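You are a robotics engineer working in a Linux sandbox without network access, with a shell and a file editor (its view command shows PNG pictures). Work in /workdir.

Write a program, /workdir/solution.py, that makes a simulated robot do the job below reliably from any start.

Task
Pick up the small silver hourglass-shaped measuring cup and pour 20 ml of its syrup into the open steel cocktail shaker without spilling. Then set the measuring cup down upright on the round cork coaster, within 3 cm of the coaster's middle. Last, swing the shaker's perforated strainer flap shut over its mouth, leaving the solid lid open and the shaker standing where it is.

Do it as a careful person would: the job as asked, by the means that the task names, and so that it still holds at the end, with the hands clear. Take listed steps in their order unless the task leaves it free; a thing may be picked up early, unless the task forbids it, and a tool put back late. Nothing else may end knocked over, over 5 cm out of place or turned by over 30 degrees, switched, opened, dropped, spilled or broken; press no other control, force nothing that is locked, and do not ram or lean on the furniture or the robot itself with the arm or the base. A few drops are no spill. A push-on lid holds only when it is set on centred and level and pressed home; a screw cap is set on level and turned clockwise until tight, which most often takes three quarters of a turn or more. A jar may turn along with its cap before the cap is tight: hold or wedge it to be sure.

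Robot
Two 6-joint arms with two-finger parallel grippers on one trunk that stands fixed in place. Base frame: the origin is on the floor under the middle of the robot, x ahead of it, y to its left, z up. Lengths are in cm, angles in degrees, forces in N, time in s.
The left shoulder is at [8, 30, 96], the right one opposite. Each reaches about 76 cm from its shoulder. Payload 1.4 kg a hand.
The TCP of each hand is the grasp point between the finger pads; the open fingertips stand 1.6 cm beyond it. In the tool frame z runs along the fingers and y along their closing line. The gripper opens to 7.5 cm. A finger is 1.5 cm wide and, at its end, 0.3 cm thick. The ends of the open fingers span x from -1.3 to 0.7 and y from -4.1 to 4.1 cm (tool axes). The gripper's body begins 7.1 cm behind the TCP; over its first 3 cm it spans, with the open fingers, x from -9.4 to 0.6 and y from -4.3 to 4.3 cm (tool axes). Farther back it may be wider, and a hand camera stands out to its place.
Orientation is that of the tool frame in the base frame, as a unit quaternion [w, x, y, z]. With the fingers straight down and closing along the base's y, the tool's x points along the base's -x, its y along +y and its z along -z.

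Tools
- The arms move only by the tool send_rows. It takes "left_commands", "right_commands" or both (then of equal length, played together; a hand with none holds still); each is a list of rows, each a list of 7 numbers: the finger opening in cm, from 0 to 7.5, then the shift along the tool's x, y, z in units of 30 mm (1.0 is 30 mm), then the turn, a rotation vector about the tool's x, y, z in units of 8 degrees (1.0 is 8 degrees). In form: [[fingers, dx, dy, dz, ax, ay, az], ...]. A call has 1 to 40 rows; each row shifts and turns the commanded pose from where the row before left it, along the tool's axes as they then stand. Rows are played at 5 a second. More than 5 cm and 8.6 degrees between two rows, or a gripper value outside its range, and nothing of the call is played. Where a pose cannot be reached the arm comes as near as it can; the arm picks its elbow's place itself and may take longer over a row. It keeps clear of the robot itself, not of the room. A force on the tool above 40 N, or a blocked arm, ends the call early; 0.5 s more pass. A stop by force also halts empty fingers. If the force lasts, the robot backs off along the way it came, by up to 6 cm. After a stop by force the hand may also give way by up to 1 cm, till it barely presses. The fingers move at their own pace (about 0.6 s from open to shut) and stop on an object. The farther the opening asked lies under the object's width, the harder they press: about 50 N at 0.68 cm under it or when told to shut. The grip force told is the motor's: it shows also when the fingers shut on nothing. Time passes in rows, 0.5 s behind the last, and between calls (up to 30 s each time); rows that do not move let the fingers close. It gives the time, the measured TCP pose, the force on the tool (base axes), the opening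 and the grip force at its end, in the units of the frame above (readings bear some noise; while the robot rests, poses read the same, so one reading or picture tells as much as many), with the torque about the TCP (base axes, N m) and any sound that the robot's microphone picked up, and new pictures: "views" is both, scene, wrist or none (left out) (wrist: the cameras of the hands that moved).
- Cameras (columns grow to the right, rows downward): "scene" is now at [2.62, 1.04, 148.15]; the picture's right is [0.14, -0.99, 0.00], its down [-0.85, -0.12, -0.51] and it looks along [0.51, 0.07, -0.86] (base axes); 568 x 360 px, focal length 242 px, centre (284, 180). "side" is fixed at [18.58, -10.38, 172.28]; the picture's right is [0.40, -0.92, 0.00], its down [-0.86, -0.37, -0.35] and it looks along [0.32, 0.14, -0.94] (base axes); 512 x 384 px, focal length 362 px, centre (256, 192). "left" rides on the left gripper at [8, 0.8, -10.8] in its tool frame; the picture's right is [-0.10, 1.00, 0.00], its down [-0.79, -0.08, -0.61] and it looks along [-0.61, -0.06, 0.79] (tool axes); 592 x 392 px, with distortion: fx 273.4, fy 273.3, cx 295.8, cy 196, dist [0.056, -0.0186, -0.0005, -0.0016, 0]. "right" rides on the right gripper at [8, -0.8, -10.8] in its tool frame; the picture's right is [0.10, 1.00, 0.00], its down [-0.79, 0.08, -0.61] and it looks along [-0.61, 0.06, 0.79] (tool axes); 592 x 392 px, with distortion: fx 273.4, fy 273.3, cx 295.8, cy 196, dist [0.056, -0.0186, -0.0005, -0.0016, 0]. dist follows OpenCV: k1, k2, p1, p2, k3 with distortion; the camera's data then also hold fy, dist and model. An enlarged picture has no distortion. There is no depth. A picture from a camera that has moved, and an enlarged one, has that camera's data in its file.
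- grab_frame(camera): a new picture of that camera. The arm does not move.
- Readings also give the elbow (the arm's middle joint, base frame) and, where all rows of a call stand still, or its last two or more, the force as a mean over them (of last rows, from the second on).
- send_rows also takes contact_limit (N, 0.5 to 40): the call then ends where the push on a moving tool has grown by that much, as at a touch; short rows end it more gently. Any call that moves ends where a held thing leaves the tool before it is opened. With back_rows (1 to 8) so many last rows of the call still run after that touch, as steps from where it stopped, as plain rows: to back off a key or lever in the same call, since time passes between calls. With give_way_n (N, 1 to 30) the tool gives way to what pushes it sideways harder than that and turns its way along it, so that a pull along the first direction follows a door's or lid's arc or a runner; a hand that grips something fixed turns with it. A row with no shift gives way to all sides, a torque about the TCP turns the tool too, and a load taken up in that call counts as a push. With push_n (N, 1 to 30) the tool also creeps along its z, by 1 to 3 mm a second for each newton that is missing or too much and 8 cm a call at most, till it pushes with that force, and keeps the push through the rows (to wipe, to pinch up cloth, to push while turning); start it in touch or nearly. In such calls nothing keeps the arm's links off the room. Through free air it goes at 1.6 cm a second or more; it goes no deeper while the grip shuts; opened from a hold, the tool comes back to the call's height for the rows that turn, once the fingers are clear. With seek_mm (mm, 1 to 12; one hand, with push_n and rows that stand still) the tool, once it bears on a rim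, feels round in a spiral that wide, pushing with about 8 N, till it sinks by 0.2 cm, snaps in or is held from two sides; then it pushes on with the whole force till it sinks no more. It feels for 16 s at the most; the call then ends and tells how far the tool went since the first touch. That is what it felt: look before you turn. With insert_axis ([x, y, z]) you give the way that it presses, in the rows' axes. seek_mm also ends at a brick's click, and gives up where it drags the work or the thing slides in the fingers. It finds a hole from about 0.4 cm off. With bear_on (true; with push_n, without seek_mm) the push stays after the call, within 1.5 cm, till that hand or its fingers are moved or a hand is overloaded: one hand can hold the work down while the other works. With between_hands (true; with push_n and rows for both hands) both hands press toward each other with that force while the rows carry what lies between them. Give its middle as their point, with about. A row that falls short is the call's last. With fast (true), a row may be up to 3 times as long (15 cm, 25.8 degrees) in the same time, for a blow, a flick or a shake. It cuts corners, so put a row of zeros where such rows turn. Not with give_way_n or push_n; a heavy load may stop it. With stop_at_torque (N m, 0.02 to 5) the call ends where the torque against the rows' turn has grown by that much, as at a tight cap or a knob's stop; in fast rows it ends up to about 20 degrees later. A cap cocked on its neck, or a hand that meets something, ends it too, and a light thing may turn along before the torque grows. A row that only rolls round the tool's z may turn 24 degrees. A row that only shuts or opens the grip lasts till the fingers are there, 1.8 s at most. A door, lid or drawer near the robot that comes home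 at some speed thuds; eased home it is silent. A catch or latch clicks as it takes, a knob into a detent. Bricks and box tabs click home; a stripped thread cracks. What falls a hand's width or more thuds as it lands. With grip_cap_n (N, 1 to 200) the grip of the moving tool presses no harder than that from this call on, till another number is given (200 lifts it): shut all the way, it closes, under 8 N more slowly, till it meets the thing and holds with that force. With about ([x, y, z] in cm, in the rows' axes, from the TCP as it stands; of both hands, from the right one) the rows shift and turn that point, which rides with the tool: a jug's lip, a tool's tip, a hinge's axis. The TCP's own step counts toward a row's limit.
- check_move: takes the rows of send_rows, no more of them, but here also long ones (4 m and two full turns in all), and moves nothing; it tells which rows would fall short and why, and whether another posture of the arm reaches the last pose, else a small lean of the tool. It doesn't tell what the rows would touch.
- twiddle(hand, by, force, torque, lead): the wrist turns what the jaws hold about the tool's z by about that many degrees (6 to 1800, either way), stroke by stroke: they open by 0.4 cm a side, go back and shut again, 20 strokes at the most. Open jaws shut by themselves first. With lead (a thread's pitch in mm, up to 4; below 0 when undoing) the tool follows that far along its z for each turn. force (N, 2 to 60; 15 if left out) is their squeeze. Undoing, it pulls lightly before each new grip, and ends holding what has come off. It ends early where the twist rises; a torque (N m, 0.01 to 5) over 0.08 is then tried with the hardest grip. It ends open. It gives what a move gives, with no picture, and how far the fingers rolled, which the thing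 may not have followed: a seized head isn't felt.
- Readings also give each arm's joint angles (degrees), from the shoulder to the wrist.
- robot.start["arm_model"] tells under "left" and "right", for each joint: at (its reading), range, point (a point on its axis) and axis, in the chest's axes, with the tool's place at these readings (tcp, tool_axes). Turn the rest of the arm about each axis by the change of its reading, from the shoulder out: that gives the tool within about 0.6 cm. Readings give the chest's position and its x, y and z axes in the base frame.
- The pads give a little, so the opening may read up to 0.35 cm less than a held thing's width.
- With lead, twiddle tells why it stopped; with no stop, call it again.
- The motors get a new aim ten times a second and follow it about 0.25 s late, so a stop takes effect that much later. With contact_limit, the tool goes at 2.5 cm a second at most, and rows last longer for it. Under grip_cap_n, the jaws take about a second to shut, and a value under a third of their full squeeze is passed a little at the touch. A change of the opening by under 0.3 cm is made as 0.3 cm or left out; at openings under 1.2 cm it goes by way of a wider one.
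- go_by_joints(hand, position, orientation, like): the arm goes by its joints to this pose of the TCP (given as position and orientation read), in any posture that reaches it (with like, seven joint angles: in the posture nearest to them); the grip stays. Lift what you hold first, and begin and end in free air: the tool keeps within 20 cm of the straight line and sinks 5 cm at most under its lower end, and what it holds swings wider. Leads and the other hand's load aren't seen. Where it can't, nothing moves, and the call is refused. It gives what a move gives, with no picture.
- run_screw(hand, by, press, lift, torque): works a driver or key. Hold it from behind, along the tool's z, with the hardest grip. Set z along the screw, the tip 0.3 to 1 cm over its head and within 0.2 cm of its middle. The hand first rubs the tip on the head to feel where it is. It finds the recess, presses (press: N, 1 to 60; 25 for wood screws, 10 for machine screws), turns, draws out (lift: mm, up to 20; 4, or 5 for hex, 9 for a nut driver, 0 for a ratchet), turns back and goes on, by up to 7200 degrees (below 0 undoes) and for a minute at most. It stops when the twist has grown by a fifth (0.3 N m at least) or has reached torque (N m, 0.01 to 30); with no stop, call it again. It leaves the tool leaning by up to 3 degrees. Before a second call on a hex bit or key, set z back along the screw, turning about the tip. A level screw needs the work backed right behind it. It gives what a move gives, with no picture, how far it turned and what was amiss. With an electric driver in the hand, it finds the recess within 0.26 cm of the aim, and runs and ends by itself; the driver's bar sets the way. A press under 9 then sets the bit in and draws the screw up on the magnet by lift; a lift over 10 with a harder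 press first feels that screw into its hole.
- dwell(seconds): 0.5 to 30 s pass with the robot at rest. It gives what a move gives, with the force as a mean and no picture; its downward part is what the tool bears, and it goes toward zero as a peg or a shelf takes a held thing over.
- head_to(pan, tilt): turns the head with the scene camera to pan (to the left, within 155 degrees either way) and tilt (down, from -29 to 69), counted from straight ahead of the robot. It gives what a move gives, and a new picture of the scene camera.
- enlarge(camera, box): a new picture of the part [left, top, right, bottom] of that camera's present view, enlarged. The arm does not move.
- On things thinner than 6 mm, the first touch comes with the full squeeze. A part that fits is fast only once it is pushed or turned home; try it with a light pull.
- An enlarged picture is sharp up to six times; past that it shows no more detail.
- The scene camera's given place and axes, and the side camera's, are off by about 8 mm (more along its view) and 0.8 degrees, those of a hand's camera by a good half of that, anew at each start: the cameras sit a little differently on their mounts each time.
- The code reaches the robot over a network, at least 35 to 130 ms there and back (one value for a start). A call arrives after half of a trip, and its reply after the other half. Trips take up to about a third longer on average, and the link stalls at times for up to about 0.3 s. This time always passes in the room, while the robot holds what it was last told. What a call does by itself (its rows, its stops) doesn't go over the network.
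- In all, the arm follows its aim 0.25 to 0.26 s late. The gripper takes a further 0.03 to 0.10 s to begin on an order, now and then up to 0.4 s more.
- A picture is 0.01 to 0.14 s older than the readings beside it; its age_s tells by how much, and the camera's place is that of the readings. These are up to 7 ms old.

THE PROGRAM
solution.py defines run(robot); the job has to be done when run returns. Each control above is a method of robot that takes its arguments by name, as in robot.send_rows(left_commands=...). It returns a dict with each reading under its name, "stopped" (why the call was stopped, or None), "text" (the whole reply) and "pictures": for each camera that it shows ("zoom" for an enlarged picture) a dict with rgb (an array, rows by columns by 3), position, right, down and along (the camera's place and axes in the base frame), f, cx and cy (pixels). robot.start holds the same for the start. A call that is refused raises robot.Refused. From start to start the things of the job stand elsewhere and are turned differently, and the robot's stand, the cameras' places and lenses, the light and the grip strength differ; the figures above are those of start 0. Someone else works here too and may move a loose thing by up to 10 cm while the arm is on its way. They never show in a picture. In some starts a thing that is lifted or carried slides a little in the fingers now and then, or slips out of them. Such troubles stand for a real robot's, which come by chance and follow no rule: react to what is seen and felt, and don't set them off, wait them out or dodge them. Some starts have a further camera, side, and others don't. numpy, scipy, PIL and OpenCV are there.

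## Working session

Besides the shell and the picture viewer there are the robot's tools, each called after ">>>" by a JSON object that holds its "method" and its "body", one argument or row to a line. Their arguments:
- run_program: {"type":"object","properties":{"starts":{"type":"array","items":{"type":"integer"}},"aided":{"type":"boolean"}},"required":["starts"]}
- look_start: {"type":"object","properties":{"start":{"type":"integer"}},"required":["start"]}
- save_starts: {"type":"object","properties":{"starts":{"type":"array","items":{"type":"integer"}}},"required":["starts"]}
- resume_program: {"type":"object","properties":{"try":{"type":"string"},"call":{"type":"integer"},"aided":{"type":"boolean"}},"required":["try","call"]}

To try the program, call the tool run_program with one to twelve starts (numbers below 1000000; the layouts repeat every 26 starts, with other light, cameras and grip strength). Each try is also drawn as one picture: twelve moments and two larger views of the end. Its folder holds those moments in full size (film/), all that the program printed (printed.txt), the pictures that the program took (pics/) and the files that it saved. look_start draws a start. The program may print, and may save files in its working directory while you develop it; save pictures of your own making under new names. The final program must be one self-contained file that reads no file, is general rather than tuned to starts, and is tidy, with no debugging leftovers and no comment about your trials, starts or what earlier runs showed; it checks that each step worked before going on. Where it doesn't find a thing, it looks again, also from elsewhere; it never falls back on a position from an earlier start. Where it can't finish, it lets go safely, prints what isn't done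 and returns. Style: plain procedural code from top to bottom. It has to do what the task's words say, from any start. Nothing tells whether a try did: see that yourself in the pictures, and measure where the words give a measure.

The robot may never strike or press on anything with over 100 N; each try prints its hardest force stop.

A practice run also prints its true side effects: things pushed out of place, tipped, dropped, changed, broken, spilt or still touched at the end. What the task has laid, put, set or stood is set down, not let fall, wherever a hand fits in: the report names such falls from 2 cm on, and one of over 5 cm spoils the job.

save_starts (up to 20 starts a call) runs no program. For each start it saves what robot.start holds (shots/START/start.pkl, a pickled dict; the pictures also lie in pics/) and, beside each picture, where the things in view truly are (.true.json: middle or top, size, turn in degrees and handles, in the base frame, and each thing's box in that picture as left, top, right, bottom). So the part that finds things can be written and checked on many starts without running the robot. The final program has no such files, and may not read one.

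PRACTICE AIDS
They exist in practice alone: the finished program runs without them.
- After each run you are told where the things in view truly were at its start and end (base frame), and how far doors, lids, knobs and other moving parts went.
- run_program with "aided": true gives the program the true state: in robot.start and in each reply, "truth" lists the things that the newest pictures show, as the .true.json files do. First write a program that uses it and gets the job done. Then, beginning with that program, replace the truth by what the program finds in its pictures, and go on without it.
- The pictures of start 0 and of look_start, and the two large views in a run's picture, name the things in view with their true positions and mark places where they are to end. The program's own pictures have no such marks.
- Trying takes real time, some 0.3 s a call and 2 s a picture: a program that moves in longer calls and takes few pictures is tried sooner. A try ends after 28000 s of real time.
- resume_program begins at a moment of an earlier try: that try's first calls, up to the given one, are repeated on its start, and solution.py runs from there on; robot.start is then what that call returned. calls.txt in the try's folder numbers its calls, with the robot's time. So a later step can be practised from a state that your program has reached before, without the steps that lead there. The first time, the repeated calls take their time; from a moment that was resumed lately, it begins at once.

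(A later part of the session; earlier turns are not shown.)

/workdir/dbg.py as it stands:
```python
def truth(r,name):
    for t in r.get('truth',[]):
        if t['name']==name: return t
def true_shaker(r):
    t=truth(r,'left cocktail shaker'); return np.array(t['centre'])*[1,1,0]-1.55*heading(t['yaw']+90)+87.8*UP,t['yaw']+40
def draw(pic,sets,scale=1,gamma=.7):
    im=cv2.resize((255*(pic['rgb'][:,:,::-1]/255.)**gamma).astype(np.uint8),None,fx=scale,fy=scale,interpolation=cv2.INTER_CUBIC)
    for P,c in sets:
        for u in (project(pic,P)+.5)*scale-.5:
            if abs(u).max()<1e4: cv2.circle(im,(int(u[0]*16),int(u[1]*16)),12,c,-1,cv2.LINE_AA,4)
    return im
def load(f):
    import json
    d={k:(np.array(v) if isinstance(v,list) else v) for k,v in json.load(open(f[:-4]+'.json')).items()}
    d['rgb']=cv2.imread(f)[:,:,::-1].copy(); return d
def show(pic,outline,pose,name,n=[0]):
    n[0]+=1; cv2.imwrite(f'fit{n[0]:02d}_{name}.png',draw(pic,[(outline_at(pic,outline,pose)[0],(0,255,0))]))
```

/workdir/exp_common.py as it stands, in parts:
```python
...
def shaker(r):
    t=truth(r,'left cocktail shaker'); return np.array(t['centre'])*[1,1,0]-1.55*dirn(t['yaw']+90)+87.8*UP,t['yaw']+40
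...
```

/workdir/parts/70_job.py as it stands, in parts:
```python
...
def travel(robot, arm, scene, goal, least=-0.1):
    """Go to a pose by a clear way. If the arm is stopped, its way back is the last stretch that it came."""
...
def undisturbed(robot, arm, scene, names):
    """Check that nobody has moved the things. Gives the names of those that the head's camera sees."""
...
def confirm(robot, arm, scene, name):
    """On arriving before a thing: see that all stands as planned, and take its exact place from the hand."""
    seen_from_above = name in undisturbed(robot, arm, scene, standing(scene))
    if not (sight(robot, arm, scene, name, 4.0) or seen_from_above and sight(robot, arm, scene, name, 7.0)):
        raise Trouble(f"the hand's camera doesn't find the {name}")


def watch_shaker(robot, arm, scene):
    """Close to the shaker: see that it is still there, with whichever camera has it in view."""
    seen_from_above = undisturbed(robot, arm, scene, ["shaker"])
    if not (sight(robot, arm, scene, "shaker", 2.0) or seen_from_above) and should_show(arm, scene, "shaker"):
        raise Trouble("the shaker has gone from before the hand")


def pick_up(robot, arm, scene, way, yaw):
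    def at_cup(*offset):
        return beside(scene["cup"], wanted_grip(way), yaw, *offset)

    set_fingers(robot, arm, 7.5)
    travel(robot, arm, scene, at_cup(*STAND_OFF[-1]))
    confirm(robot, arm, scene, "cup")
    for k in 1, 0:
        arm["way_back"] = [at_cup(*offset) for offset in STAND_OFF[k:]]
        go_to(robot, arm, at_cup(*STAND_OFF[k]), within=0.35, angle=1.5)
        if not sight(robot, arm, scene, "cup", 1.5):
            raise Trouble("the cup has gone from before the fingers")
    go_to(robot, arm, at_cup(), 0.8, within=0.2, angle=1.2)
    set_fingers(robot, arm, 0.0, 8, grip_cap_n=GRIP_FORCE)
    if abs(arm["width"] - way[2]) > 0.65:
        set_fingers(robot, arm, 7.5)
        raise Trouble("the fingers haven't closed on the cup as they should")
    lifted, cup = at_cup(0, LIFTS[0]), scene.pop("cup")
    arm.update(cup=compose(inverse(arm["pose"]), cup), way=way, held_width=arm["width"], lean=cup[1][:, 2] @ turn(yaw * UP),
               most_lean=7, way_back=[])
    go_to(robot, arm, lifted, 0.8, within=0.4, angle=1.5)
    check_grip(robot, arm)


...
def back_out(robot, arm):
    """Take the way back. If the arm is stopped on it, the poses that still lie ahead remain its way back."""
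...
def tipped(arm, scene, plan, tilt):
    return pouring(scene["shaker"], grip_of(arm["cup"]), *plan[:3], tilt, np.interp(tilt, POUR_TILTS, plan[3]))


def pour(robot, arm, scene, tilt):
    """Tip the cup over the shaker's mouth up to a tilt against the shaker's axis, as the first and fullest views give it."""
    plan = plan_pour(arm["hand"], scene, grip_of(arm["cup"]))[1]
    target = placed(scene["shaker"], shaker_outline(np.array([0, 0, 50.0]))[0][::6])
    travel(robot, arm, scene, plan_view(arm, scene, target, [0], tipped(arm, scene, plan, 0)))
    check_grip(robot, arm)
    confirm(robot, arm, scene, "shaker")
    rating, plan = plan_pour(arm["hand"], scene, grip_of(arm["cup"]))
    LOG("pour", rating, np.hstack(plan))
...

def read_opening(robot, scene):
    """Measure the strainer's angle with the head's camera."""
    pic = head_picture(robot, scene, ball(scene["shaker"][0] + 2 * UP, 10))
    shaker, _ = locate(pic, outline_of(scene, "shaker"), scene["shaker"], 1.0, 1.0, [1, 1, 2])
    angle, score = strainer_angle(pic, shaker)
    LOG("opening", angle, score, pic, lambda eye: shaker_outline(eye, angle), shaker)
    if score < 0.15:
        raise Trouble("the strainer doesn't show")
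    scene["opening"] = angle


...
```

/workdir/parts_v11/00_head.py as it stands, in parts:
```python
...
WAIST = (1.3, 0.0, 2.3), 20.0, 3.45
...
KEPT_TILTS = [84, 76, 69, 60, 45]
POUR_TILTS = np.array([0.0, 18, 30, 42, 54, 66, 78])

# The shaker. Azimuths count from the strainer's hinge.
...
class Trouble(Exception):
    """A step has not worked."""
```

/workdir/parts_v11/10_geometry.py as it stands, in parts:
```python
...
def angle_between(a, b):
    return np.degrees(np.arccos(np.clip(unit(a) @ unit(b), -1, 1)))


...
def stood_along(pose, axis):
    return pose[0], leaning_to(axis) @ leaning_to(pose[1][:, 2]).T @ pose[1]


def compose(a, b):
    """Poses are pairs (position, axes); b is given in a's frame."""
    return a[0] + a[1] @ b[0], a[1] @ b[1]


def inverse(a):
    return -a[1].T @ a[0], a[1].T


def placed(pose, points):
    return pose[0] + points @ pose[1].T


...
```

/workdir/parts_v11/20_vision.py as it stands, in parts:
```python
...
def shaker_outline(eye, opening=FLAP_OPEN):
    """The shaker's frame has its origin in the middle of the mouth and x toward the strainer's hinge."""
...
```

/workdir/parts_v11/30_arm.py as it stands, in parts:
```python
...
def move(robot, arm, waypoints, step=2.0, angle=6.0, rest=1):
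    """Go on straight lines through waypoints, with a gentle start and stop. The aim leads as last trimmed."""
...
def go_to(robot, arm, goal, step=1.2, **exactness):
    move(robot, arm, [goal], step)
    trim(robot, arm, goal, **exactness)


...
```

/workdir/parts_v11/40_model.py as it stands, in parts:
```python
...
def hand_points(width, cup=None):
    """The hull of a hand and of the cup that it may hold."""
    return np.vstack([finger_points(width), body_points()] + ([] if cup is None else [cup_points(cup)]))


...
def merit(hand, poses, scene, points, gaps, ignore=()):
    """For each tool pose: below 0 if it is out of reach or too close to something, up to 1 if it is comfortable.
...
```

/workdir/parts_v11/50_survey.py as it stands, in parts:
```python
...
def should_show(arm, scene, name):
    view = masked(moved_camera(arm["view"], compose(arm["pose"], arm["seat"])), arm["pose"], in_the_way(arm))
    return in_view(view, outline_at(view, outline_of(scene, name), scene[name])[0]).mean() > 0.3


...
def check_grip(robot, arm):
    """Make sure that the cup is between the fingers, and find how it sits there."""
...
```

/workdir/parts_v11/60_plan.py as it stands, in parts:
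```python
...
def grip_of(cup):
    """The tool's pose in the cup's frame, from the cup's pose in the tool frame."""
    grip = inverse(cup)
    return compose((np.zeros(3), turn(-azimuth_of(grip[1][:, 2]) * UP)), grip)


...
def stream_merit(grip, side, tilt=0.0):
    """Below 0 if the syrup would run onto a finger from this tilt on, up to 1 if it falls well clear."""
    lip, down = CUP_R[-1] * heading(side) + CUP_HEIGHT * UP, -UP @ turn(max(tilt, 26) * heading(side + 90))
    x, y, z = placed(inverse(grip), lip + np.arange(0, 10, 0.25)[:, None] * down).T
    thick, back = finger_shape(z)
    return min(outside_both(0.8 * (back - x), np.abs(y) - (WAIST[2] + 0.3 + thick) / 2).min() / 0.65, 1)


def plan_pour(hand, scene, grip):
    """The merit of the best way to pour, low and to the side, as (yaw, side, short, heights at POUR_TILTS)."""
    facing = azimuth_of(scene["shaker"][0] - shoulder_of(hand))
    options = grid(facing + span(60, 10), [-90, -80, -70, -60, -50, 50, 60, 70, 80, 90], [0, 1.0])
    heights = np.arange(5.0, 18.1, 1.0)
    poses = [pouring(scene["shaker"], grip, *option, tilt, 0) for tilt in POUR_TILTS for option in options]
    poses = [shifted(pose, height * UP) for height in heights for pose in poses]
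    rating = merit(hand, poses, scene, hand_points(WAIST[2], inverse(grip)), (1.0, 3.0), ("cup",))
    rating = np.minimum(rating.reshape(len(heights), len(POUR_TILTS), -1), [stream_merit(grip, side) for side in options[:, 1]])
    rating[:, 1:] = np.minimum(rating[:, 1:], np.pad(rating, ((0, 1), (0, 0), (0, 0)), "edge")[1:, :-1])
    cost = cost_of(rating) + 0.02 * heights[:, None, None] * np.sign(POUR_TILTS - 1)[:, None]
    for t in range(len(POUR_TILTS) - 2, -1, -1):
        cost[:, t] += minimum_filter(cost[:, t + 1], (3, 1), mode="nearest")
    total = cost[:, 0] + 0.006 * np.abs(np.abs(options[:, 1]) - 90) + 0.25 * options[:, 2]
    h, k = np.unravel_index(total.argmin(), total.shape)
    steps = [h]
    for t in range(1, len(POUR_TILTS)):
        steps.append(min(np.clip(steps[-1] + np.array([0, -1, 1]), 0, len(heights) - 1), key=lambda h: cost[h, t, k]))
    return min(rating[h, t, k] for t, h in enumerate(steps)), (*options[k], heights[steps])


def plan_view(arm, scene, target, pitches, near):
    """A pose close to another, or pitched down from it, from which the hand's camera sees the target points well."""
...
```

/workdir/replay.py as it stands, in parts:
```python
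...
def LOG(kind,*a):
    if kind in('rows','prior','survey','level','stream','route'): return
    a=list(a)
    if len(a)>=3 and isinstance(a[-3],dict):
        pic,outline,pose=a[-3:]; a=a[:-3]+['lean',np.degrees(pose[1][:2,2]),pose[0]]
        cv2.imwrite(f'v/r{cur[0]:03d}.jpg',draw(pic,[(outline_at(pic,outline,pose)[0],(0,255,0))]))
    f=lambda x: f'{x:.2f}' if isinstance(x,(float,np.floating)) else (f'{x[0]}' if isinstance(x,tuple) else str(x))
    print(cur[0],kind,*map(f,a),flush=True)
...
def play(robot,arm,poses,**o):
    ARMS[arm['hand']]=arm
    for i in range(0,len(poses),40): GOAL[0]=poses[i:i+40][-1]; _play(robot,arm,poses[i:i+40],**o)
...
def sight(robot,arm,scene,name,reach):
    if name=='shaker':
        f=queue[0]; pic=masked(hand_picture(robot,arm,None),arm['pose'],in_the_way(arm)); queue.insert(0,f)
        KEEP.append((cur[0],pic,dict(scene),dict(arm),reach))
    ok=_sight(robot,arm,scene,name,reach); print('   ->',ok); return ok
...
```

```bash
cd /workdir && python3 - <<'E'
p='parts/70_job.py'
s=open(p).read()
a=s.index('def watch_shaker'); b=s.index('def pick_up')
s=s[:a]+'''def watch_shaker(robot, arm, scene):
    """Close to the shaker: take its place from the hand. If the head sees it unmoved, the hand may be farther off, or blind to it."""
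    seen_from_above = undisturbed(robot, arm, scene, ["shaker"])
    if not sight(robot, arm, scene, "shaker", 2.0):
        if seen_from_above:
            sight(robot, arm, scene, "shaker", 4.0)
        elif should_show(arm, scene, "shaker"):
            raise Trouble("the shaker has gone from before the hand")


'''+s[b:]
a=s.index('def pour(robot'); b=s.index('def read_opening')
s=s[:a]+'''def tip_cup(robot, arm, scene, plan, now, stop, angle):
    """Tip the cup from one tilt to another, by an angle a row; then look at it and at the shaker."""
    arm["way_back"] = [tipped(arm, scene, plan, t) for t in np.linspace(now, 0, 6)]
    move(robot, arm, [tipped(arm, scene, plan, t) for t in np.linspace(now, stop, 5)[1:]], 0.8, angle)
    check_grip(robot, arm)
    LOG("stream", stream_merit(grip_of(arm["cup"]), plan[1], stop))
    if stream_merit(grip_of(arm["cup"]), plan[1], stop) < -0.1:
        raise Trouble("the cup has slid so that the syrup would run onto a finger")
    watch_shaker(robot, arm, scene)


def line_up(robot, arm, scene):
    """Bring the cup to the shaker, tipped too little to pour. Gives a plan that still holds with the shaker as seen from there."""
    for _ in range(3):
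        rating, plan = plan_pour(arm["hand"], scene, grip_of(arm["cup"]))
        LOG("pour", rating, np.hstack(plan))
        if rating < -0.15:
            break
        travel(robot, arm, scene, tipped(arm, scene, plan, 0))
        check_grip(robot, arm)
        if grip_of(arm["cup"])[0][0] < WAIST[0][0] - 1.6:
            raise Trouble("the cup slides toward the fingertips")
        tip_cup(robot, arm, scene, plan, 0, POUR_TILTS[1], 4.0)
        poses, hull = [tipped(arm, scene, plan, t) for t in POUR_TILTS[1:]], hand_points(WAIST[2], arm["cup"])
        LOG("holds", merit(arm["hand"], poses, scene, hull, POUR_GAPS, ("cup",)))
        if merit(arm["hand"], poses, scene, hull, POUR_GAPS, ("cup",)).min() > np.clip(rating - 0.15, -0.15, 0.15):
            return plan
        back_out(robot, arm)
    raise Trouble("the shaker is out of reach")


def pour(robot, arm, scene, tilt):
    """Tip the cup over the shaker's mouth up to a tilt against the shaker's axis, as the first and fullest views give it."""
    def settle(now, **exactness):
        uprights.append(scene["shaker"][1][:, 2])
        scene["shaker"] = stood_along(scene["shaker"], np.mean(uprights[:3], 0))
        goal = tipped(arm, scene, plan, now)
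        go_to(robot, arm, goal, **exactness)
        LOG("tilt", now, angle_between(compose(arm["pose"], arm["cup"])[1][:, 2], scene["shaker"][1][:, 2]), arm["pose"][0] - goal[0])
        if np.linalg.norm((arm["pose"][0] - goal[0])[:2]) > 1.0:
            raise Trouble("the hand doesn't get over the shaker's mouth")

    plan = plan_pour(arm["hand"], scene, grip_of(arm["cup"]))[1]
    target = placed(scene["shaker"], shaker_outline(np.array([0, 0, 50.0]))[0][::6])
    travel(robot, arm, scene, plan_view(arm, scene, target, [0], tipped(arm, scene, plan, 0)))
    check_grip(robot, arm)
    confirm(robot, arm, scene, "shaker")
    uprights = [scene["shaker"][1][:, 2]]
    plan = line_up(robot, arm, scene)
    settle(POUR_TILTS[1], within=0.5, angle=1.5)
    for now, stop, angle in (POUR_TILTS[1], 40, 1.5), (40, tilt - 8, 1.5), (tilt - 8, tilt - 1.5, 1.2):
        tip_cup(robot, arm, scene, plan, now, stop, angle)
        settle(stop, within=0.5, angle=1.5)
    settle(tilt, within=0.6, angle=0.7)
    play(robot, arm, [arm["aim"]] * 20)
    check_grip(robot, arm)
    LOG("tilt", tilt, angle_between(compose(arm["pose"], arm["cup"])[1][:, 2], scene["shaker"][1][:, 2]))
    arm["way_back"] = [tipped(arm, scene, plan, t) for t in np.linspace(tilt, 0, 8)[1:]]


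'''+s[b:]
open(p,'w').write(s)
p='parts/60_plan.py'
s=open(p).read()
old='hand_points(WAIST[2], inverse(grip)), (1.0, 3.0), ("cup",))'
assert s.count(old)==1
s=s.replace(old,'hand_points(WAIST[2], inverse(grip)), POUR_GAPS, ("cup",))')
open(p,'w').write(s)
p='parts/00_head.py'
s=open(p).read()
old='''POUR_TILTS = np.array([0.0, 18, 30, 42, 54, 66, 78])
'''
s=s.replace(old,'''# The tilts at which a pour is planned, and the least and the wanted clearance in it.
POUR_TILTS = np.array([0.0, 18, 30, 42, 54, 66, 78])
POUR_GAPS = 1.0, 3.0
''')
open(p,'w').write(s)
E
./build.sh; cat x12.py; export OMP_NUM_THREADS=1; python3 replay.py runs/054_start208053 208053 60 | tail -8
```

```text
# dev hook: the program's belief about one thing is put 5-10 cm off just before a step is planned
_HOOK={'done':set(),'rng':None}
def _displace(robot,scene,name,tag):
    if tag in _HOOK['done'] or name not in scene: return False
    if _HOOK['rng'] is None: _HOOK['rng']=np.random.default_rng(int(robot.start['pictures']['scene']['rgb'].sum()))
    rng=_HOOK['rng']; _HOOK['done'].add(tag)
    for _ in range(200):
        by=heading(rng.uniform(0,360))*rng.uniform(4,10); p=scene[name][0]+by
        uv=placed(inverse(scene['top']),p)[:2]
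        if (np.abs(uv)<np.subtract(TOP_HALF,7)).all() and all(np.linalg.norm((p-scene[o][0])[:2])>(13 if 'shaker' in (o,name) else 10) for o in standing(scene) if o!=name):
            if name=='shaker' and np.linalg.norm(p[:2])>76: continue
            scene[name]=(p,scene[name][1]); LOG('HOOK',tag,name,by); print('hook',tag,name,by.round(1)); return True
_conf=confirm
def confirm(robot,arm,scene,name):
    _conf(robot,arm,scene,name)
    if name=='shaker': _displace(robot,scene,'shaker','pour' if arm['cup'] is not None else 'push')
   recorded pose differs by [-1.05  0.1   0.35]
54 grip [ 2.61  0.15 -0.5 ] 0.75 lean [ -5.6  -11.69] [69.8   6.59 96.5 ]
57 sight shaker [ 1.13 -1.81  0.7 ] 0.60 lean [-2.98  4.21] [72.75 -0.52 89.98]
   -> True
57 holds [ 0.2  -0.1  -0.13 -0.1  -0.07 -0.03]
57 pour -0.25 [-24.57 -90.     1.    15.    14.    14.    13.    13.    12.    12.  ]
Trouble: the shaker is out of reach
57 TROUBLE the shaker is out of reachTraceback (most recent call last):
  File "/workdir/replay.py", line 51, in <module>
    run(R())
    ~~~^^^^^
  File "<string>", line 1774, in run
  File "<string>", line 1742, in recover
AttributeError: 'R' object has no attribute 'dwell'
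```

```bash
cd /workdir && ls && cat build.sh final.sh && wc -l parts/*.py && diff -r parts parts_v11
```

```text
__pycache__
build.sh
cal_ref.txt
dbg.py
dev.py
e.py
e10.py
e11.py
e12.py
e13.py
e14.py
e15.py
e16.py
e17.py
e9.py
ecommon.py
ed.py
em.pkl
exp_common.py
final.sh
finals.pkl
fresh.py
fs.txt
layouts.py
lev.pkl
lib0.py
log.py
lv.py
mk.sh
mont.py
o1.txt
o2.txt
o3.txt
o4.txt
parts
parts_v1
parts_v10
parts_v11
parts_v2
parts_v3
parts_v4
parts_v5
parts_v6
parts_v7
parts_v8
parts_v9
pics
plan_test.py
pt2.py
q1.pkl
q2.pkl
replay.py
runs
scenes.pkl
shaker.json
shfit.py
shots
sights.pkl
sm.py
solution.py
solution_030.py
solution_033.py
solution_037.py
solution_038.py
solution_039.py
solution_040.py
solution_046.py
solution_053.py
start0
summ.py
t1.py
t10.py
t100.py
t101.py
t102.py
t103.py
t104.py
t105.py
t106.py
t107.py
t108.py
t109.py
t11.py
t110.py
t111.py
t12.py
t13.py
t14.py
t15.py
t16.py
t17.py
t18.py
t19.py
t2.py
t20.py
t21.py
t22.py
t23.py
t24.py
t25.py
t26.py
t27.py
t28.py
t29.py
t3.py
t30-r.py
t30.py
t31.py
t32.py
t33.py
t34.py
t35.py
t36.py
t37.py
t38.py
t39.py
t4.py
t40.py
t41.py
t42.py
t43.py
t44.py
t45.py
t46.py
t47.py
t48.py
t49.py
t5.py
t50.py
t51.py
t52.py
t53.py
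t54.py
t55.py
t56.py
t57.py
t58.py
t59.py
t6.py
t60.py
t61.py
t62.py
t63.py
t64.py
t65.py
t66.py
t67.py
t68.py
t69.py
t7.py
t70.py
t71.py
t72.py
t73.py
t74.py
t75.py
t76.py
t77.py
t78.py
t79.py
t8.py
t80.py
t81.py
t82.py
t83.py
t84.py
t85.py
t86.py
t87.py
t88.py
t89.py
t90.py
t91.py
t92.py
t93.py
t94.py
t95.py
t96.py
t97.py
t98.py
t99.py
tab.py
unused.py
v
vis.py
x1.py
x10.py
x11.py
x12.py
x13.py
x2.py
x3.py
x4.py
x5.py
x6.py
x7.py
x8.py
x9.py
xg.py
#!/bin/bash
# dev build: parts + (optional experiment files) + logging
cd /workdir; cat parts/*.py dbg.py "$@" log.py > solution.py; python3 -m py_compile solution.py && python3 -m pyflakes solution.py 2>/dev/null
#!/bin/bash
# clean build: parts without logging
cd /workdir; cat parts/*.py | grep -v '^ *LOG(' | grep -v '^ *global DBG' > solution.py; python3 -m py_compile solution.py; grep -n "LOG\|DBG" solution.py; wc -l solution.py
   96 parts/00_head.py
   83 parts/10_geometry.py
  324 parts/20_vision.py
  125 parts/30_arm.py
  136 parts/40_model.py
  286 parts/50_survey.py
  275 parts/60_plan.py
  462 parts/70_job.py
 1787 total
diff -r parts/00_head.py parts_v11/00_head.py
40d39
< # The tilts at which a pour is planned, and the least and the wanted clearance in it.
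42d40
< POUR_GAPS = 1.0, 3.0
diff -r parts/60_plan.py parts_v11/60_plan.py
135c135
<     rating = merit(hand, poses, scene, hand_points(WAIST[2], inverse(grip)), POUR_GAPS, ("cup",))
---
>     rating = merit(hand, poses, scene, hand_points(WAIST[2], inverse(grip)), (1.0, 3.0), ("cup",))
diff -r parts/70_job.py parts_v11/70_job.py
61c61
<     """Close to the shaker: take its place from the hand. If the head sees it unmoved, the hand may be farther off, or blind to it."""
---
>     """Close to the shaker: see that it is still there, with whichever camera has it in view."""
63,67c63,64
<     if not sight(robot, arm, scene, "shaker", 2.0):
<         if seen_from_above:
<             sight(robot, arm, scene, "shaker", 4.0)
<         elif should_show(arm, scene, "shaker"):
<             raise Trouble("the shaker has gone from before the hand")
---
>     if not (sight(robot, arm, scene, "shaker", 2.0) or seen_from_above) and should_show(arm, scene, "shaker"):
>         raise Trouble("the shaker has gone from before the hand")
191,221d187
< def tip_cup(robot, arm, scene, plan, now, stop, angle):
<     """Tip the cup from one tilt to another, by an angle a row; then look at it and at the shaker."""
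<     arm["way_back"] = [tipped(arm, scene, plan, t) for t in np.linspace(now, 0, 6)]
<     move(robot, arm, [tipped(arm, scene, plan, t) for t in np.linspace(now, stop, 5)[1:]], 0.8, angle)
<     check_grip(robot, arm)
<     LOG("stream", stream_merit(grip_of(arm["cup"]), plan[1], stop))
<     if stream_merit(grip_of(arm["cup"]), plan[1], stop) < -0.1:
<         raise Trouble("the cup has slid so that the syrup would run onto a finger")
<     watch_shaker(robot, arm, scene)
< 
< 
< def line_up(robot, arm, scene):
<     """Bring the cup to the shaker, tipped too little to pour. Gives a plan that still holds with the shaker as seen from there."""
<     for _ in range(3):
<         rating, plan = plan_pour(arm["hand"], scene, grip_of(arm["cup"]))
<         LOG("pour", rating, np.hstack(plan))
<         if rating < -0.15:
<             break
<         travel(robot, arm, scene, tipped(arm, scene, plan, 0))
<         check_grip(robot, arm)
<         if grip_of(arm["cup"])[0][0] < WAIST[0][0] - 1.6:
<             raise Trouble("the cup slides toward the fingertips")
<         tip_cup(robot, arm, scene, plan, 0, POUR_TILTS[1], 4.0)
<         poses, hull = [tipped(arm, scene, plan, t) for t in POUR_TILTS[1:]], hand_points(WAIST[2], arm["cup"])
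<         LOG("holds", merit(arm["hand"], poses, scene, hull, POUR_GAPS, ("cup",)))
<         if merit(arm["hand"], poses, scene, hull, POUR_GAPS, ("cup",)).min() > np.clip(rating - 0.15, -0.15, 0.15):
<             return plan
<         back_out(robot, arm)
<     raise Trouble("the shaker is out of reach")
< 
< 
224,232d189
<     def settle(now, **exactness):
<         uprights.append(scene["shaker"][1][:, 2])
<         scene["shaker"] = stood_along(scene["shaker"], np.mean(uprights[:3], 0))
<         goal = tipped(arm, scene, plan, now)
<         go_to(robot, arm, goal, **exactness)
<         LOG("tilt", now, angle_between(compose(arm["pose"], arm["cup"])[1][:, 2], scene["shaker"][1][:, 2]), arm["pose"][0] - goal[0])
<         if np.linalg.norm((arm["pose"][0] - goal[0])[:2]) > 1.0:
<             raise Trouble("the hand doesn't get over the shaker's mouth")
< 
238,244c195,217
<     uprights = [scene["shaker"][1][:, 2]]
<     plan = line_up(robot, arm, scene)
<     settle(POUR_TILTS[1], within=0.5, angle=1.5)
<     for now, stop, angle in (POUR_TILTS[1], 40, 1.5), (40, tilt - 8, 1.5), (tilt - 8, tilt - 1.5, 1.2):
<         tip_cup(robot, arm, scene, plan, now, stop, angle)
<         settle(stop, within=0.5, angle=1.5)
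<     settle(tilt, within=0.6, angle=0.7)
---
>     rating, plan = plan_pour(arm["hand"], scene, grip_of(arm["cup"]))
>     LOG("pour", rating, np.hstack(plan))
>     if rating < -0.15:
>         raise Trouble("the shaker is out of reach")
>     travel(robot, arm, scene, tipped(arm, scene, plan, 0))
>     check_grip(robot, arm)
>     if grip_of(arm["cup"])[0][0] < WAIST[0][0] - 1.6:
>         raise Trouble("the cup slides toward the fingertips")
>     now, uprights = 0, [scene["shaker"][1][:, 2]]
>     for stop, angle in (POUR_TILTS[1], 4.0), (40, 1.5), (tilt - 8, 1.5), (tilt - 1.5, 1.2):
>         arm["way_back"] = [tipped(arm, scene, plan, t) for t in np.linspace(now, 0, 6)]
>         move(robot, arm, [tipped(arm, scene, plan, t) for t in np.linspace(now, stop, 5)[1:]], 0.8, angle)
>         now = stop
>         check_grip(robot, arm)
>         LOG("stream", stream_merit(grip_of(arm["cup"]), plan[1], now))
>         if stream_merit(grip_of(arm["cup"]), plan[1], now) < -0.1:
>             raise Trouble("the cup has slid so that the syrup would run onto a finger")
>         watch_shaker(robot, arm, scene)
>         uprights.append(scene["shaker"][1][:, 2])
>         scene["shaker"] = stood_along(scene["shaker"], np.mean(uprights[:3], 0))
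>         go_to(robot, arm, tipped(arm, scene, plan, now), within=0.5, angle=1.5)
>         LOG("tilt", now, angle_between(compose(arm["pose"], arm["cup"])[1][:, 2], scene["shaker"][1][:, 2]))
>     go_to(robot, arm, tipped(arm, scene, plan, tilt), within=0.6, angle=0.7)
```

```bash
cd /workdir && cat parts/70_job.py
```

```text
# ---------------------------------------------------------------- the steps of the job


def progress(arm, path):
    """Which of a path's poses the hand has come to."""
    return np.argmin([np.linalg.norm(pose[0] - arm["pose"][0]) for pose in path])


def travel(robot, arm, scene, goal, least=-0.1):
    """Go to a pose by a clear way. If the arm is stopped, its way back is the last stretch that it came."""
    rating, route, path = plan_route(arm, scene, goal)
    LOG("route", rating, len(route), goal)
    if rating < least:
        raise Trouble(f"the {arm['hand']} hand has no clear way")
    arm["lead"], arm["way_back"] = ORIGIN, []
    try:
        move(robot, arm, route, step=3.0 if arm["cup"] is None else 2.0)
    except Trouble:
        arm["way_back"] = path[:progress(arm, path)][::-1][:4]
        raise
    if arm["adrift"]:
        regain_aim(robot, arm)


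def park(robot, arm, scene):
    goal = parked(arm["hand"])
    if np.linalg.norm(arm["pose"][0] - goal[0]) > 3:
        travel(robot, arm, scene, goal, -0.25)


def find_things(robot, arms, scene):
    """Find the things with the head's camera and, where that fails, from the parked hands. The glass may be lacking."""
    found = look_over(robot, scene, THINGS)
    missing = {name for name in THINGS if name not in (scene if name == "glass" else found)}
    for take in [partial(head_picture, robot, scene)] + [partial(hand_picture, robot, arm) for arm in arms.values()]:
        if missing:
            afresh = {key: value for key, value in scene.items() if key not in missing}
            missing -= set(survey(take, afresh, [name for name in THINGS if name in missing]))
            scene.update(afresh)
    if missing - {"glass"}:
        raise Trouble(f"can't find the {' or the '.join(missing)}")


def undisturbed(robot, arm, scene, names):
    """Check that nobody has moved the things. Gives the names of those that the head's camera sees."""
    found = look_over(robot, dict(scene), names, arm)
    for name, distance in found.items():
        if distance > MOVED:
            raise Trouble(f"the {name} has been moved")
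    return found


def confirm(robot, arm, scene, name):
    """On arriving before a thing: see that all stands as planned, and take its exact place from the hand."""
    seen_from_above = name in undisturbed(robot, arm, scene, standing(scene))
    if not (sight(robot, arm, scene, name, 4.0) or seen_from_above and sight(robot, arm, scene, name, 7.0)):
        raise Trouble(f"the hand's camera doesn't find the {name}")


def watch_shaker(robot, arm, scene):
    """Close to the shaker: take its place from the hand. If the head sees it unmoved, the hand may be farther off, or blind to it."""
    seen_from_above = undisturbed(robot, arm, scene, ["shaker"])
    if not sight(robot, arm, scene, "shaker", 2.0):
        if seen_from_above:
            sight(robot, arm, scene, "shaker", 4.0)
        elif should_show(arm, scene, "shaker"):
            raise Trouble("the shaker has gone from before the hand")


def pick_up(robot, arm, scene, way, yaw):
    def at_cup(*offset):
        return beside(scene["cup"], wanted_grip(way), yaw, *offset)

    set_fingers(robot, arm, 7.5)
    travel(robot, arm, scene, at_cup(*STAND_OFF[-1]))
    confirm(robot, arm, scene, "cup")
    for k in 1, 0:
        arm["way_back"] = [at_cup(*offset) for offset in STAND_OFF[k:]]
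        go_to(robot, arm, at_cup(*STAND_OFF[k]), within=0.35, angle=1.5)
        if not sight(robot, arm, scene, "cup", 1.5):
            raise Trouble("the cup has gone from before the fingers")
    go_to(robot, arm, at_cup(), 0.8, within=0.2, angle=1.2)
    set_fingers(robot, arm, 0.0, 8, grip_cap_n=GRIP_FORCE)
    if abs(arm["width"] - way[2]) > 0.65:
        set_fingers(robot, arm, 7.5)
        raise Trouble("the fingers haven't closed on the cup as they should")
    lifted, cup = at_cup(0, LIFTS[0]), scene.pop("cup")
    arm.update(cup=compose(inverse(arm["pose"]), cup), way=way, held_width=arm["width"], lean=cup[1][:, 2] @ turn(yaw * UP),
               most_lean=7, way_back=[])
    go_to(robot, arm, lifted, 0.8, within=0.4, angle=1.5)
    check_grip(robot, arm)


def upright(arm, place, yaw):
    """The pose of a cup that stands at a place, in the terms of this hand's readings."""
    return place, leaning_to(turn(yaw * UP) @ arm["lean"])


def standing_grip(arm):
    """The grip on the cup. If it has swung in the fingers, it may lean a little to keep the hand's camera up."""
    grip = grip_of(arm["cup"])
    short = np.clip(arm["way"][1] - 3 - (angle_between(grip[1][:, 2], UP) - 90), 0, arm["most_lean"])
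    return compose((np.zeros(3), turn(short * LEFT)), grip)


def holding_over(arm, place, yaw, lift):
    return beside(upright(arm, place, yaw), standing_grip(arm), yaw, 0, lift)


def centre_over_coaster(robot, arm, scene, yaw):
    """Bring the held cup over the coaster's middle as the hand sees it. Gives the place below it: the bare top if no cork shows."""
    for _ in range(3):
        last = scene["coaster"][0]
        pic = masked(hand_picture(robot, arm, round_about("coaster", last, 4)), arm["pose"], in_the_way(arm))
        place, match = fit_cork(pic, last)
        LOG("cork", place - last, match, pic, coaster_outline, (place, np.eye(3)))
        if match < 0.6:
            return last - COASTER_HEIGHT * UP
        if np.linalg.norm(place - last) > 4.5:
            scene["coaster"] = shifted(scene["coaster"], (place - last) * [1, 1, 0])
            raise Trouble("the coaster has been moved")
        shift_scene(scene, place - last)
        go_to(robot, arm, holding_over(arm, place, yaw, HOVER), within=0.4)
        if np.linalg.norm(place - last) < 1.5:
            break
    return place


def set_down(robot, arm, scene, place, yaw):
    """Lower the cup, which is held over a place, till it stands; let go and draw back."""
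    go_to(robot, arm, holding_over(arm, place, yaw, HOVER), within=0.4)
    if np.linalg.norm(place - scene["coaster"][0]) < COASTER_RADIUS:
        place = centre_over_coaster(robot, arm, scene, yaw)
    press_down(robot, arm, holding_over(arm, place, yaw, 0)[0][2])
    scene["cup"], grip = upright(arm, compose(arm["pose"], arm["cup"])[0], yaw), standing_grip(arm)
    arm.update(cup=None, way_back=[beside(scene["cup"], grip, yaw, *offset) for offset in STAND_OFF])
    set_fingers(robot, arm, 7.5)
    back_out(robot, arm)
    park(robot, arm, scene)


def back_out(robot, arm):
    """Take the way back. If the arm is stopped on it, the poses that still lie ahead remain its way back."""
    way_back, arm["way_back"] = arm["way_back"], []
    try:
        if way_back:
            move(robot, arm, way_back, 1.2, 4.0)
    except Trouble:
        arm["way_back"] = way_back[progress(arm, way_back) + 1:]
        raise


def shift_cup(robot, arms, scene, goal):
    """Move the standing cup to another place. Held by its rim, it goes low over the top, so that it can't fall far."""
    plans = {hand: plan_carry(hand, scene, scene["cup"][0], goal) for hand in SIDE}
    hand = min(plans, key=lambda hand: plans[hand][0])
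    (cost, stops), arm, offset = plans[hand], arms[hand], scene["offset"]
    LOG("carry", hand, cost, len(stops), max(stop[1] for stop in stops), stops[0][2], stops[-1][2])
    if cost > 40:
        raise Trouble("there is no clear way for the cup")
    pick_up(robot, arm, scene, RIM, stops[0][2])
    for k, (place, lift, yaw) in enumerate(stops[1:], 2):
        place = place + scene["offset"] - offset
        go_to(robot, arm, holding_over(arm, place, yaw, lift), 1.0, within=0.6, angle=2.0)
        check_grip(robot, arm)
        if grip_of(arm["cup"])[0][2] > RIM[0][2] + 1.5 and k < len(stops):
            raise Trouble("the cup slides in the fingers")
        if k % 3 == (len(stops) - 2) % 3:
            undisturbed(robot, arm, scene, standing(scene))
    set_down(robot, arm, scene, place, yaw)
    find_things(robot, arms, scene)


def cup_content(robot, scene, most):
    """The syrup in the standing cup, in ml and no more than given, as the head's camera sees it; None if it doesn't show."""
    volumes, cup = [], scene["cup"]
    for _ in range(3):
        pic = head_picture(robot, scene, round_about("cup", cup[0]))
        cup, quality = locate(pic, cup_outline, cup, 0.5, 0.5, [0.5, 0.5, 0.01])
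        level, strength = syrup_level(pic, cup, np.interp(most, VOLUMES, LEVELS))
        LOG("level", level, strength, quality, pic, cup_outline, cup)
        if quality > 0.4 and strength > 0.2:
            volumes.append(np.interp(level, LEVELS, VOLUMES))
    return np.median(volumes) if volumes else None


def tipped(arm, scene, plan, tilt):
    return pouring(scene["shaker"], grip_of(arm["cup"]), *plan[:3], tilt, np.interp(tilt, POUR_TILTS, plan[3]))


def tip_cup(robot, arm, scene, plan, now, stop, angle):
    """Tip the cup from one tilt to another, by an angle a row; then look at it and at the shaker."""
    arm["way_back"] = [tipped(arm, scene, plan, t) for t in np.linspace(now, 0, 6)]
    move(robot, arm, [tipped(arm, scene, plan, t) for t in np.linspace(now, stop, 5)[1:]], 0.8, angle)
    check_grip(robot, arm)
    LOG("stream", stream_merit(grip_of(arm["cup"]), plan[1], stop))
    if stream_merit(grip_of(arm["cup"]), plan[1], stop) < -0.1:
        raise Trouble("the cup has slid so that the syrup would run onto a finger")
    watch_shaker(robot, arm, scene)


def line_up(robot, arm, scene):
    """Bring the cup to the shaker, tipped too little to pour. Gives a plan that still holds with the shaker as seen from there."""
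    for _ in range(3):
        rating, plan = plan_pour(arm["hand"], scene, grip_of(arm["cup"]))
        LOG("pour", rating, np.hstack(plan))
        if rating < -0.15:
            break
        travel(robot, arm, scene, tipped(arm, scene, plan, 0))
        check_grip(robot, arm)
        if grip_of(arm["cup"])[0][0] < WAIST[0][0] - 1.6:
            raise Trouble("the cup slides toward the fingertips")
        tip_cup(robot, arm, scene, plan, 0, POUR_TILTS[1], 4.0)
        poses, hull = [tipped(arm, scene, plan, t) for t in POUR_TILTS[1:]], hand_points(WAIST[2], arm["cup"])
        LOG("holds", merit(arm["hand"], poses, scene, hull, POUR_GAPS, ("cup",)))
        if merit(arm["hand"], poses, scene, hull, POUR_GAPS, ("cup",)).min() > np.clip(rating - 0.15, -0.15, 0.15):
            return plan
        back_out(robot, arm)
    raise Trouble("the shaker is out of reach")


def pour(robot, arm, scene, tilt):
    """Tip the cup over the shaker's mouth up to a tilt against the shaker's axis, as the first and fullest views give it."""
    def settle(now, **exactness):
        uprights.append(scene["shaker"][1][:, 2])
        scene["shaker"] = stood_along(scene["shaker"], np.mean(uprights[:3], 0))
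        goal = tipped(arm, scene, plan, now)
        go_to(robot, arm, goal, **exactness)
        LOG("tilt", now, angle_between(compose(arm["pose"], arm["cup"])[1][:, 2], scene["shaker"][1][:, 2]), arm["pose"][0] - goal[0])
        if np.linalg.norm((arm["pose"][0] - goal[0])[:2]) > 1.0:
            raise Trouble("the hand doesn't get over the shaker's mouth")

    plan = plan_pour(arm["hand"], scene, grip_of(arm["cup"]))[1]
    target = placed(scene["shaker"], shaker_outline(np.array([0, 0, 50.0]))[0][::6])
    travel(robot, arm, scene, plan_view(arm, scene, target, [0], tipped(arm, scene, plan, 0)))
    check_grip(robot, arm)
    confirm(robot, arm, scene, "shaker")
    uprights = [scene["shaker"][1][:, 2]]
    plan = line_up(robot, arm, scene)
    settle(POUR_TILTS[1], within=0.5, angle=1.5)
    for now, stop, angle in (POUR_TILTS[1], 40, 1.5), (40, tilt - 8, 1.5), (tilt - 8, tilt - 1.5, 1.2):
        tip_cup(robot, arm, scene, plan, now, stop, angle)
        settle(stop, within=0.5, angle=1.5)
    settle(tilt, within=0.6, angle=0.7)
    play(robot, arm, [arm["aim"]] * 20)
    check_grip(robot, arm)
    LOG("tilt", tilt, angle_between(compose(arm["pose"], arm["cup"])[1][:, 2], scene["shaker"][1][:, 2]))
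    arm["way_back"] = [tipped(arm, scene, plan, t) for t in np.linspace(tilt, 0, 8)[1:]]


def read_opening(robot, scene):
    """Measure the strainer's angle with the head's camera."""
    pic = head_picture(robot, scene, ball(scene["shaker"][0] + 2 * UP, 10))
    shaker, _ = locate(pic, outline_of(scene, "shaker"), scene["shaker"], 1.0, 1.0, [1, 1, 2])
    angle, score = strainer_angle(pic, shaker)
    LOG("opening", angle, score, pic, lambda eye: shaker_outline(eye, angle), shaker)
    if score < 0.15:
        raise Trouble("the strainer doesn't show")
    scene["opening"] = angle


def push_strainer(robot, arms, scene):
    """One stroke of the shut fingers that swings the strainer toward the mouth. It thuds as it comes home, else it is pressed harder."""
    plans = {hand: plan_push(hand, scene) for hand in SIDE}
    hand = min(plans, key=lambda hand: plans[hand][0])
    arm = arms[hand]
    set_fingers(robot, arm, 0.0, 6)
    target = placed(scene["shaker"], shaker_outline(np.array([0, 0, 50.0]), scene["opening"])[0][::6])
    travel(robot, arm, scene, plan_view(arm, scene, target, [0, 10, 20], plans[hand][1][0]))
    confirm(robot, arm, scene, "shaker")
    cost, poses, end = plan_push(hand, scene)
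    LOG("push", hand, cost, end, *DBG)
    if cost > 25:
        raise Trouble("the strainer is out of reach")
    poses = [plan_clearing(hand, scene, poses[0]), *poses, plan_clearing(hand, dict(scene, opening=end), poses[-1])]
    stroke = [compose(inverse(scene["shaker"]), pose) for pose in poses]
    travel(robot, arm, scene, poses[0])
    trim(robot, arm, poses[0], 0.4)
    watch_shaker(robot, arm, scene)
    poses, arm["thud"] = [compose(scene["shaker"], pose) for pose in stroke], False
    for k, opening in enumerate([scene["opening"], *np.linspace(scene["opening"], end, len(poses) - 4)], 1):
        arm["way_back"] = poses[:k][::-1]
        go_to(robot, arm, poses[k], 0.8, within=0.35, angle=2.0)
        scene["opening"] = opening
    if end == 0:
        press_down(robot, arm, poses[-3][0][2], 1.2)
        if not arm["thud"]:
            press_down(robot, arm, poses[-3][0][2], 2.5)
    arm["way_back"] = []
    move(robot, arm, poses[-2:], step=0.8)
    park(robot, arm, scene)


def stand_at_edge(robot, arm, scene):
    """Leave the cup, which is held by its waist, near the worktop's edge; it leans no more than it must for that."""
    def rating():
        return stand_ratings(arm["hand"], scene, place, standing_grip(arm))[YAWS == yaw]

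    for most_lean in 7, 11, 15:
        arm["most_lean"] = most_lean
        options = [(cost + cost_of(plan_route(arm, scene, holding_over(arm, *spot, 7))[0]), *spot)
                   for cost, *spot in edge_spots(arm["hand"], scene, standing_grip(arm), scene["coaster"][0])[:8]]
        if any(option[0] < 10 for option in options):
            break
    place, yaw = best_spot(options)
    planned = rating()
    travel(robot, arm, scene, holding_over(arm, place, yaw, 7))
    check_grip(robot, arm)
    if rating() < min(planned, 0) - 0.1:
        raise Trouble("the cup has swung in the fingers")
    undisturbed(robot, arm, scene, standing(scene))
    set_down(robot, arm, scene, place, yaw)


def stand_nearby(robot, arm, scene):
    """Leave the cup, which is held by its rim, as near as may be, at a place from which it can be taken again."""
    def cost(place):
        carrying = between(holding_over(arm, here, yaw, lift), holding_over(arm, place, yaw, LIFTS[0]), 2.0, 9.0)
        taking = [beside((place, np.eye(3)), wanted_grip(RIM), yaw, *offset) for offset in ((0, 0), *STAND_OFF)]
        rating = min(merit(arm["hand"], poses, scene, hand_points(7.5, cup), (1.2, 5.0), ("cup", "top")).min()
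                     for poses, cup in ((carrying, arm["cup"]), (taking, None)))
        return 3 * cost_of(rating) + 0.25 * np.linalg.norm(place - here) + 2 * (not in_the_open(scene, place))

    yaw, foot = azimuth_of(arm["pose"][1][:, 2]), compose(arm["pose"], arm["cup"])[0]
    here = np.r_[foot[:2], scene["top"][0][2]]
    lift = max(LIFTS[0], foot[2] - here[2])
    spots = here + grid(span(12, 2), span(12, 2), [0.0])
    on_top = (np.abs(placed(inverse(scene["top"]), spots)[:, :2]) < np.subtract(TOP_HALF, 4)).all(1)
    place = min([*spots[on_top & off_coaster(scene, spots)], scene["coaster"][0]], key=cost)
    LOG("nearby", here, place, cost(place))
    if np.linalg.norm(place - here) > 1:
        go_to(robot, arm, holding_over(arm, here, yaw, lift), 0.8, within=0.6)
        move(robot, arm, [holding_over(arm, place, yaw, lift)], 1.0)
    set_down(robot, arm, scene, place, yaw)


def take_by_waist(robot, arms, scene):
    """Pick the cup up with a hand that can pour from it, after moving it near the worktop's edge if need be."""
    grip = wanted_grip(WAIST)
    hand = max(SIDE, key=lambda hand: min(plan_pour(hand, scene, grip)[0], 0.45) + 0.01 * SIDE[hand])
    if plan_stand(hand, scene, scene["cup"][0], grip)[0] < 0.2:
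        shift_cup(robot, arms, scene, best_spot(edge_spots(hand, scene, grip, scene["cup"][0]))[0])
    rating, yaw = plan_stand(hand, scene, scene["cup"][0], grip)
    LOG("waist", hand, rating, yaw)
    if rating < -0.1:
        raise Trouble("the cup's waist is out of reach")
    pick_up(robot, arms[hand], scene, WAIST, yaw)
    return arms[hand]


def pour_dose(robot, arms, scene, job):
    """Pour till the cup has lost the dose. Each further pour tips it farther, by what is still missing.

    Where the syrup doesn't show, the cup is moved for another look: into the open or, after a pour, onto the coaster.
    """
    for _ in range(4):
        content = cup_content(robot, scene, job["full"] - DOSE + 7 if "aim" in job else VOLUMES[-1])
        LOG("content", content, job)
        if content is None:
            if "aim" not in job:
                shift_cup(robot, arms, scene, best_spot(edge_spots("left", scene, wanted_grip(WAIST), scene["cup"][0]))[0])
            elif off_centre(scene) > COASTER_RADIUS:
                shift_cup(robot, arms, scene, scene["coaster"][0])
            else:
                return
            continue
        if "full" not in job and content < DOSE - 2:
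            raise Trouble("the cup holds too little syrup")
        keep = max(job.get("full", content) - DOSE, 0)
        if content < keep + 1.1:
            job["poured"] = job["full"] - content
            print(f"Poured {job['poured']:.1f} ml of {job['full']:.1f} ml.")
            return
        arm = take_by_waist(robot, arms, scene)
        job.setdefault("full", content)
        aim = job["aim"] - 0.8 * (content - keep) if "aim" in job else keep
        pour(robot, arm, scene, np.interp(aim, KEPT, KEPT_TILTS))
        job["aim"] = aim
        back_out(robot, arm)
        stand_at_edge(robot, arm, scene)
        find_things(robot, arms, scene)
    raise Trouble("the dose isn't reached")


def off_centre(scene):
    return np.linalg.norm((scene["cup"][0] - scene["coaster"][0])[:2])


def leave_cup(robot, arms, scene, job):
    for _ in range(3):
        if off_centre(scene) > job.get("leeway", 2.0):
            shift_cup(robot, arms, scene, scene["coaster"][0])
    if off_centre(scene) > job.setdefault("leeway", 2.6):
        raise Trouble("the cup stands off the coaster's middle")


def shut_strainer(robot, arms, scene, job):
    read_opening(robot, scene)
    for _ in range(3):
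        if scene["opening"] > 3:
            push_strainer(robot, arms, scene)
            read_opening(robot, scene)
    if scene["opening"] > 3:
        raise Trouble("the strainer still stands open")


def check_cup(robot, arms, scene, job):
    look_over(robot, scene, ["coaster", "cup"])
    if off_centre(scene) > job["leeway"]:
        raise Trouble("the cup no longer stands in the coaster's middle")


def recover(robot, arms, scene):
    """After a trouble: back out of any tight place, stand the cup on the worktop, clear the view and forget the hands' sightings."""
    for hand, arm in arms.items():
        scene["mishaps"].append((hand, arm["pose"]))
        if arm["cup"] is not None and robot.dwell(seconds=1.0)[hand + "_gripper_width"] < LOST_WIDTH:
            arm.update(cup=None, way_back=arm["way_back"] or [shifted(arm["pose"], 6 * UP)])
        back_out(robot, arm)
        if arm["cup"] is not None:
            look_over(robot, scene, standing(scene), arm)
            (stand_at_edge if arm["way"] == WAIST else stand_nearby)(robot, arm, scene)
        park(robot, arm, scene)
    shift_scene(scene, np.r_[-scene["offset"][:2], TOP_HEIGHT - scene["top"][0][2]])


def get_bearings(robot, arms):
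    """Clear the view, find the worktop and the things on it, and set the arms' readings right by them."""
    for hand, arm in arms.items():
        move(robot, arm, [parked(hand)], step=3.0)
    scene = find_top(robot)
    look_over(robot, scene, THINGS)
    for arm in arms.values():
        calibrate(robot, arm, scene)
    return scene


def run(robot):
    """After a trouble the steps go on from the pouring or, once that is done, from the coaster."""
    arms = {hand: new_arm(robot, hand) for hand in SIDE}
    steps = [(pour_dose, "pouring 20 ml"), (leave_cup, "setting the cup on the coaster"), (shut_strainer, "shutting the strainer"),
             (check_cup, "seeing that the cup is still on the coaster")]
    scene, job, step = None, {}, 0
    for attempts_left in range(23, -1, -1):
        try:
            if scene is None:
                scene = get_bearings(robot, arms)
            else:
                recover(robot, arms, scene)
            if attempts_left < 2:
                break
            find_things(robot, arms, scene)
            for step in range(min(step, 1), len(steps)):
                steps[step][0](robot, arms, scene, job)
            step = len(steps)
            break
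        except (Trouble, robot.Refused) as trouble:
            print(f"Trouble: {trouble}")
            LOG("TROUBLE", trouble)
    dose_is_off = abs(job.get("poured", 0) - DOSE) > 2.5
    undone = [text for k, (_, text) in enumerate(steps) if k >= step or k == 0 and dose_is_off]
    print("Not done or not confirmed: " + ", ".join(undone) if undone else "Done.")
```

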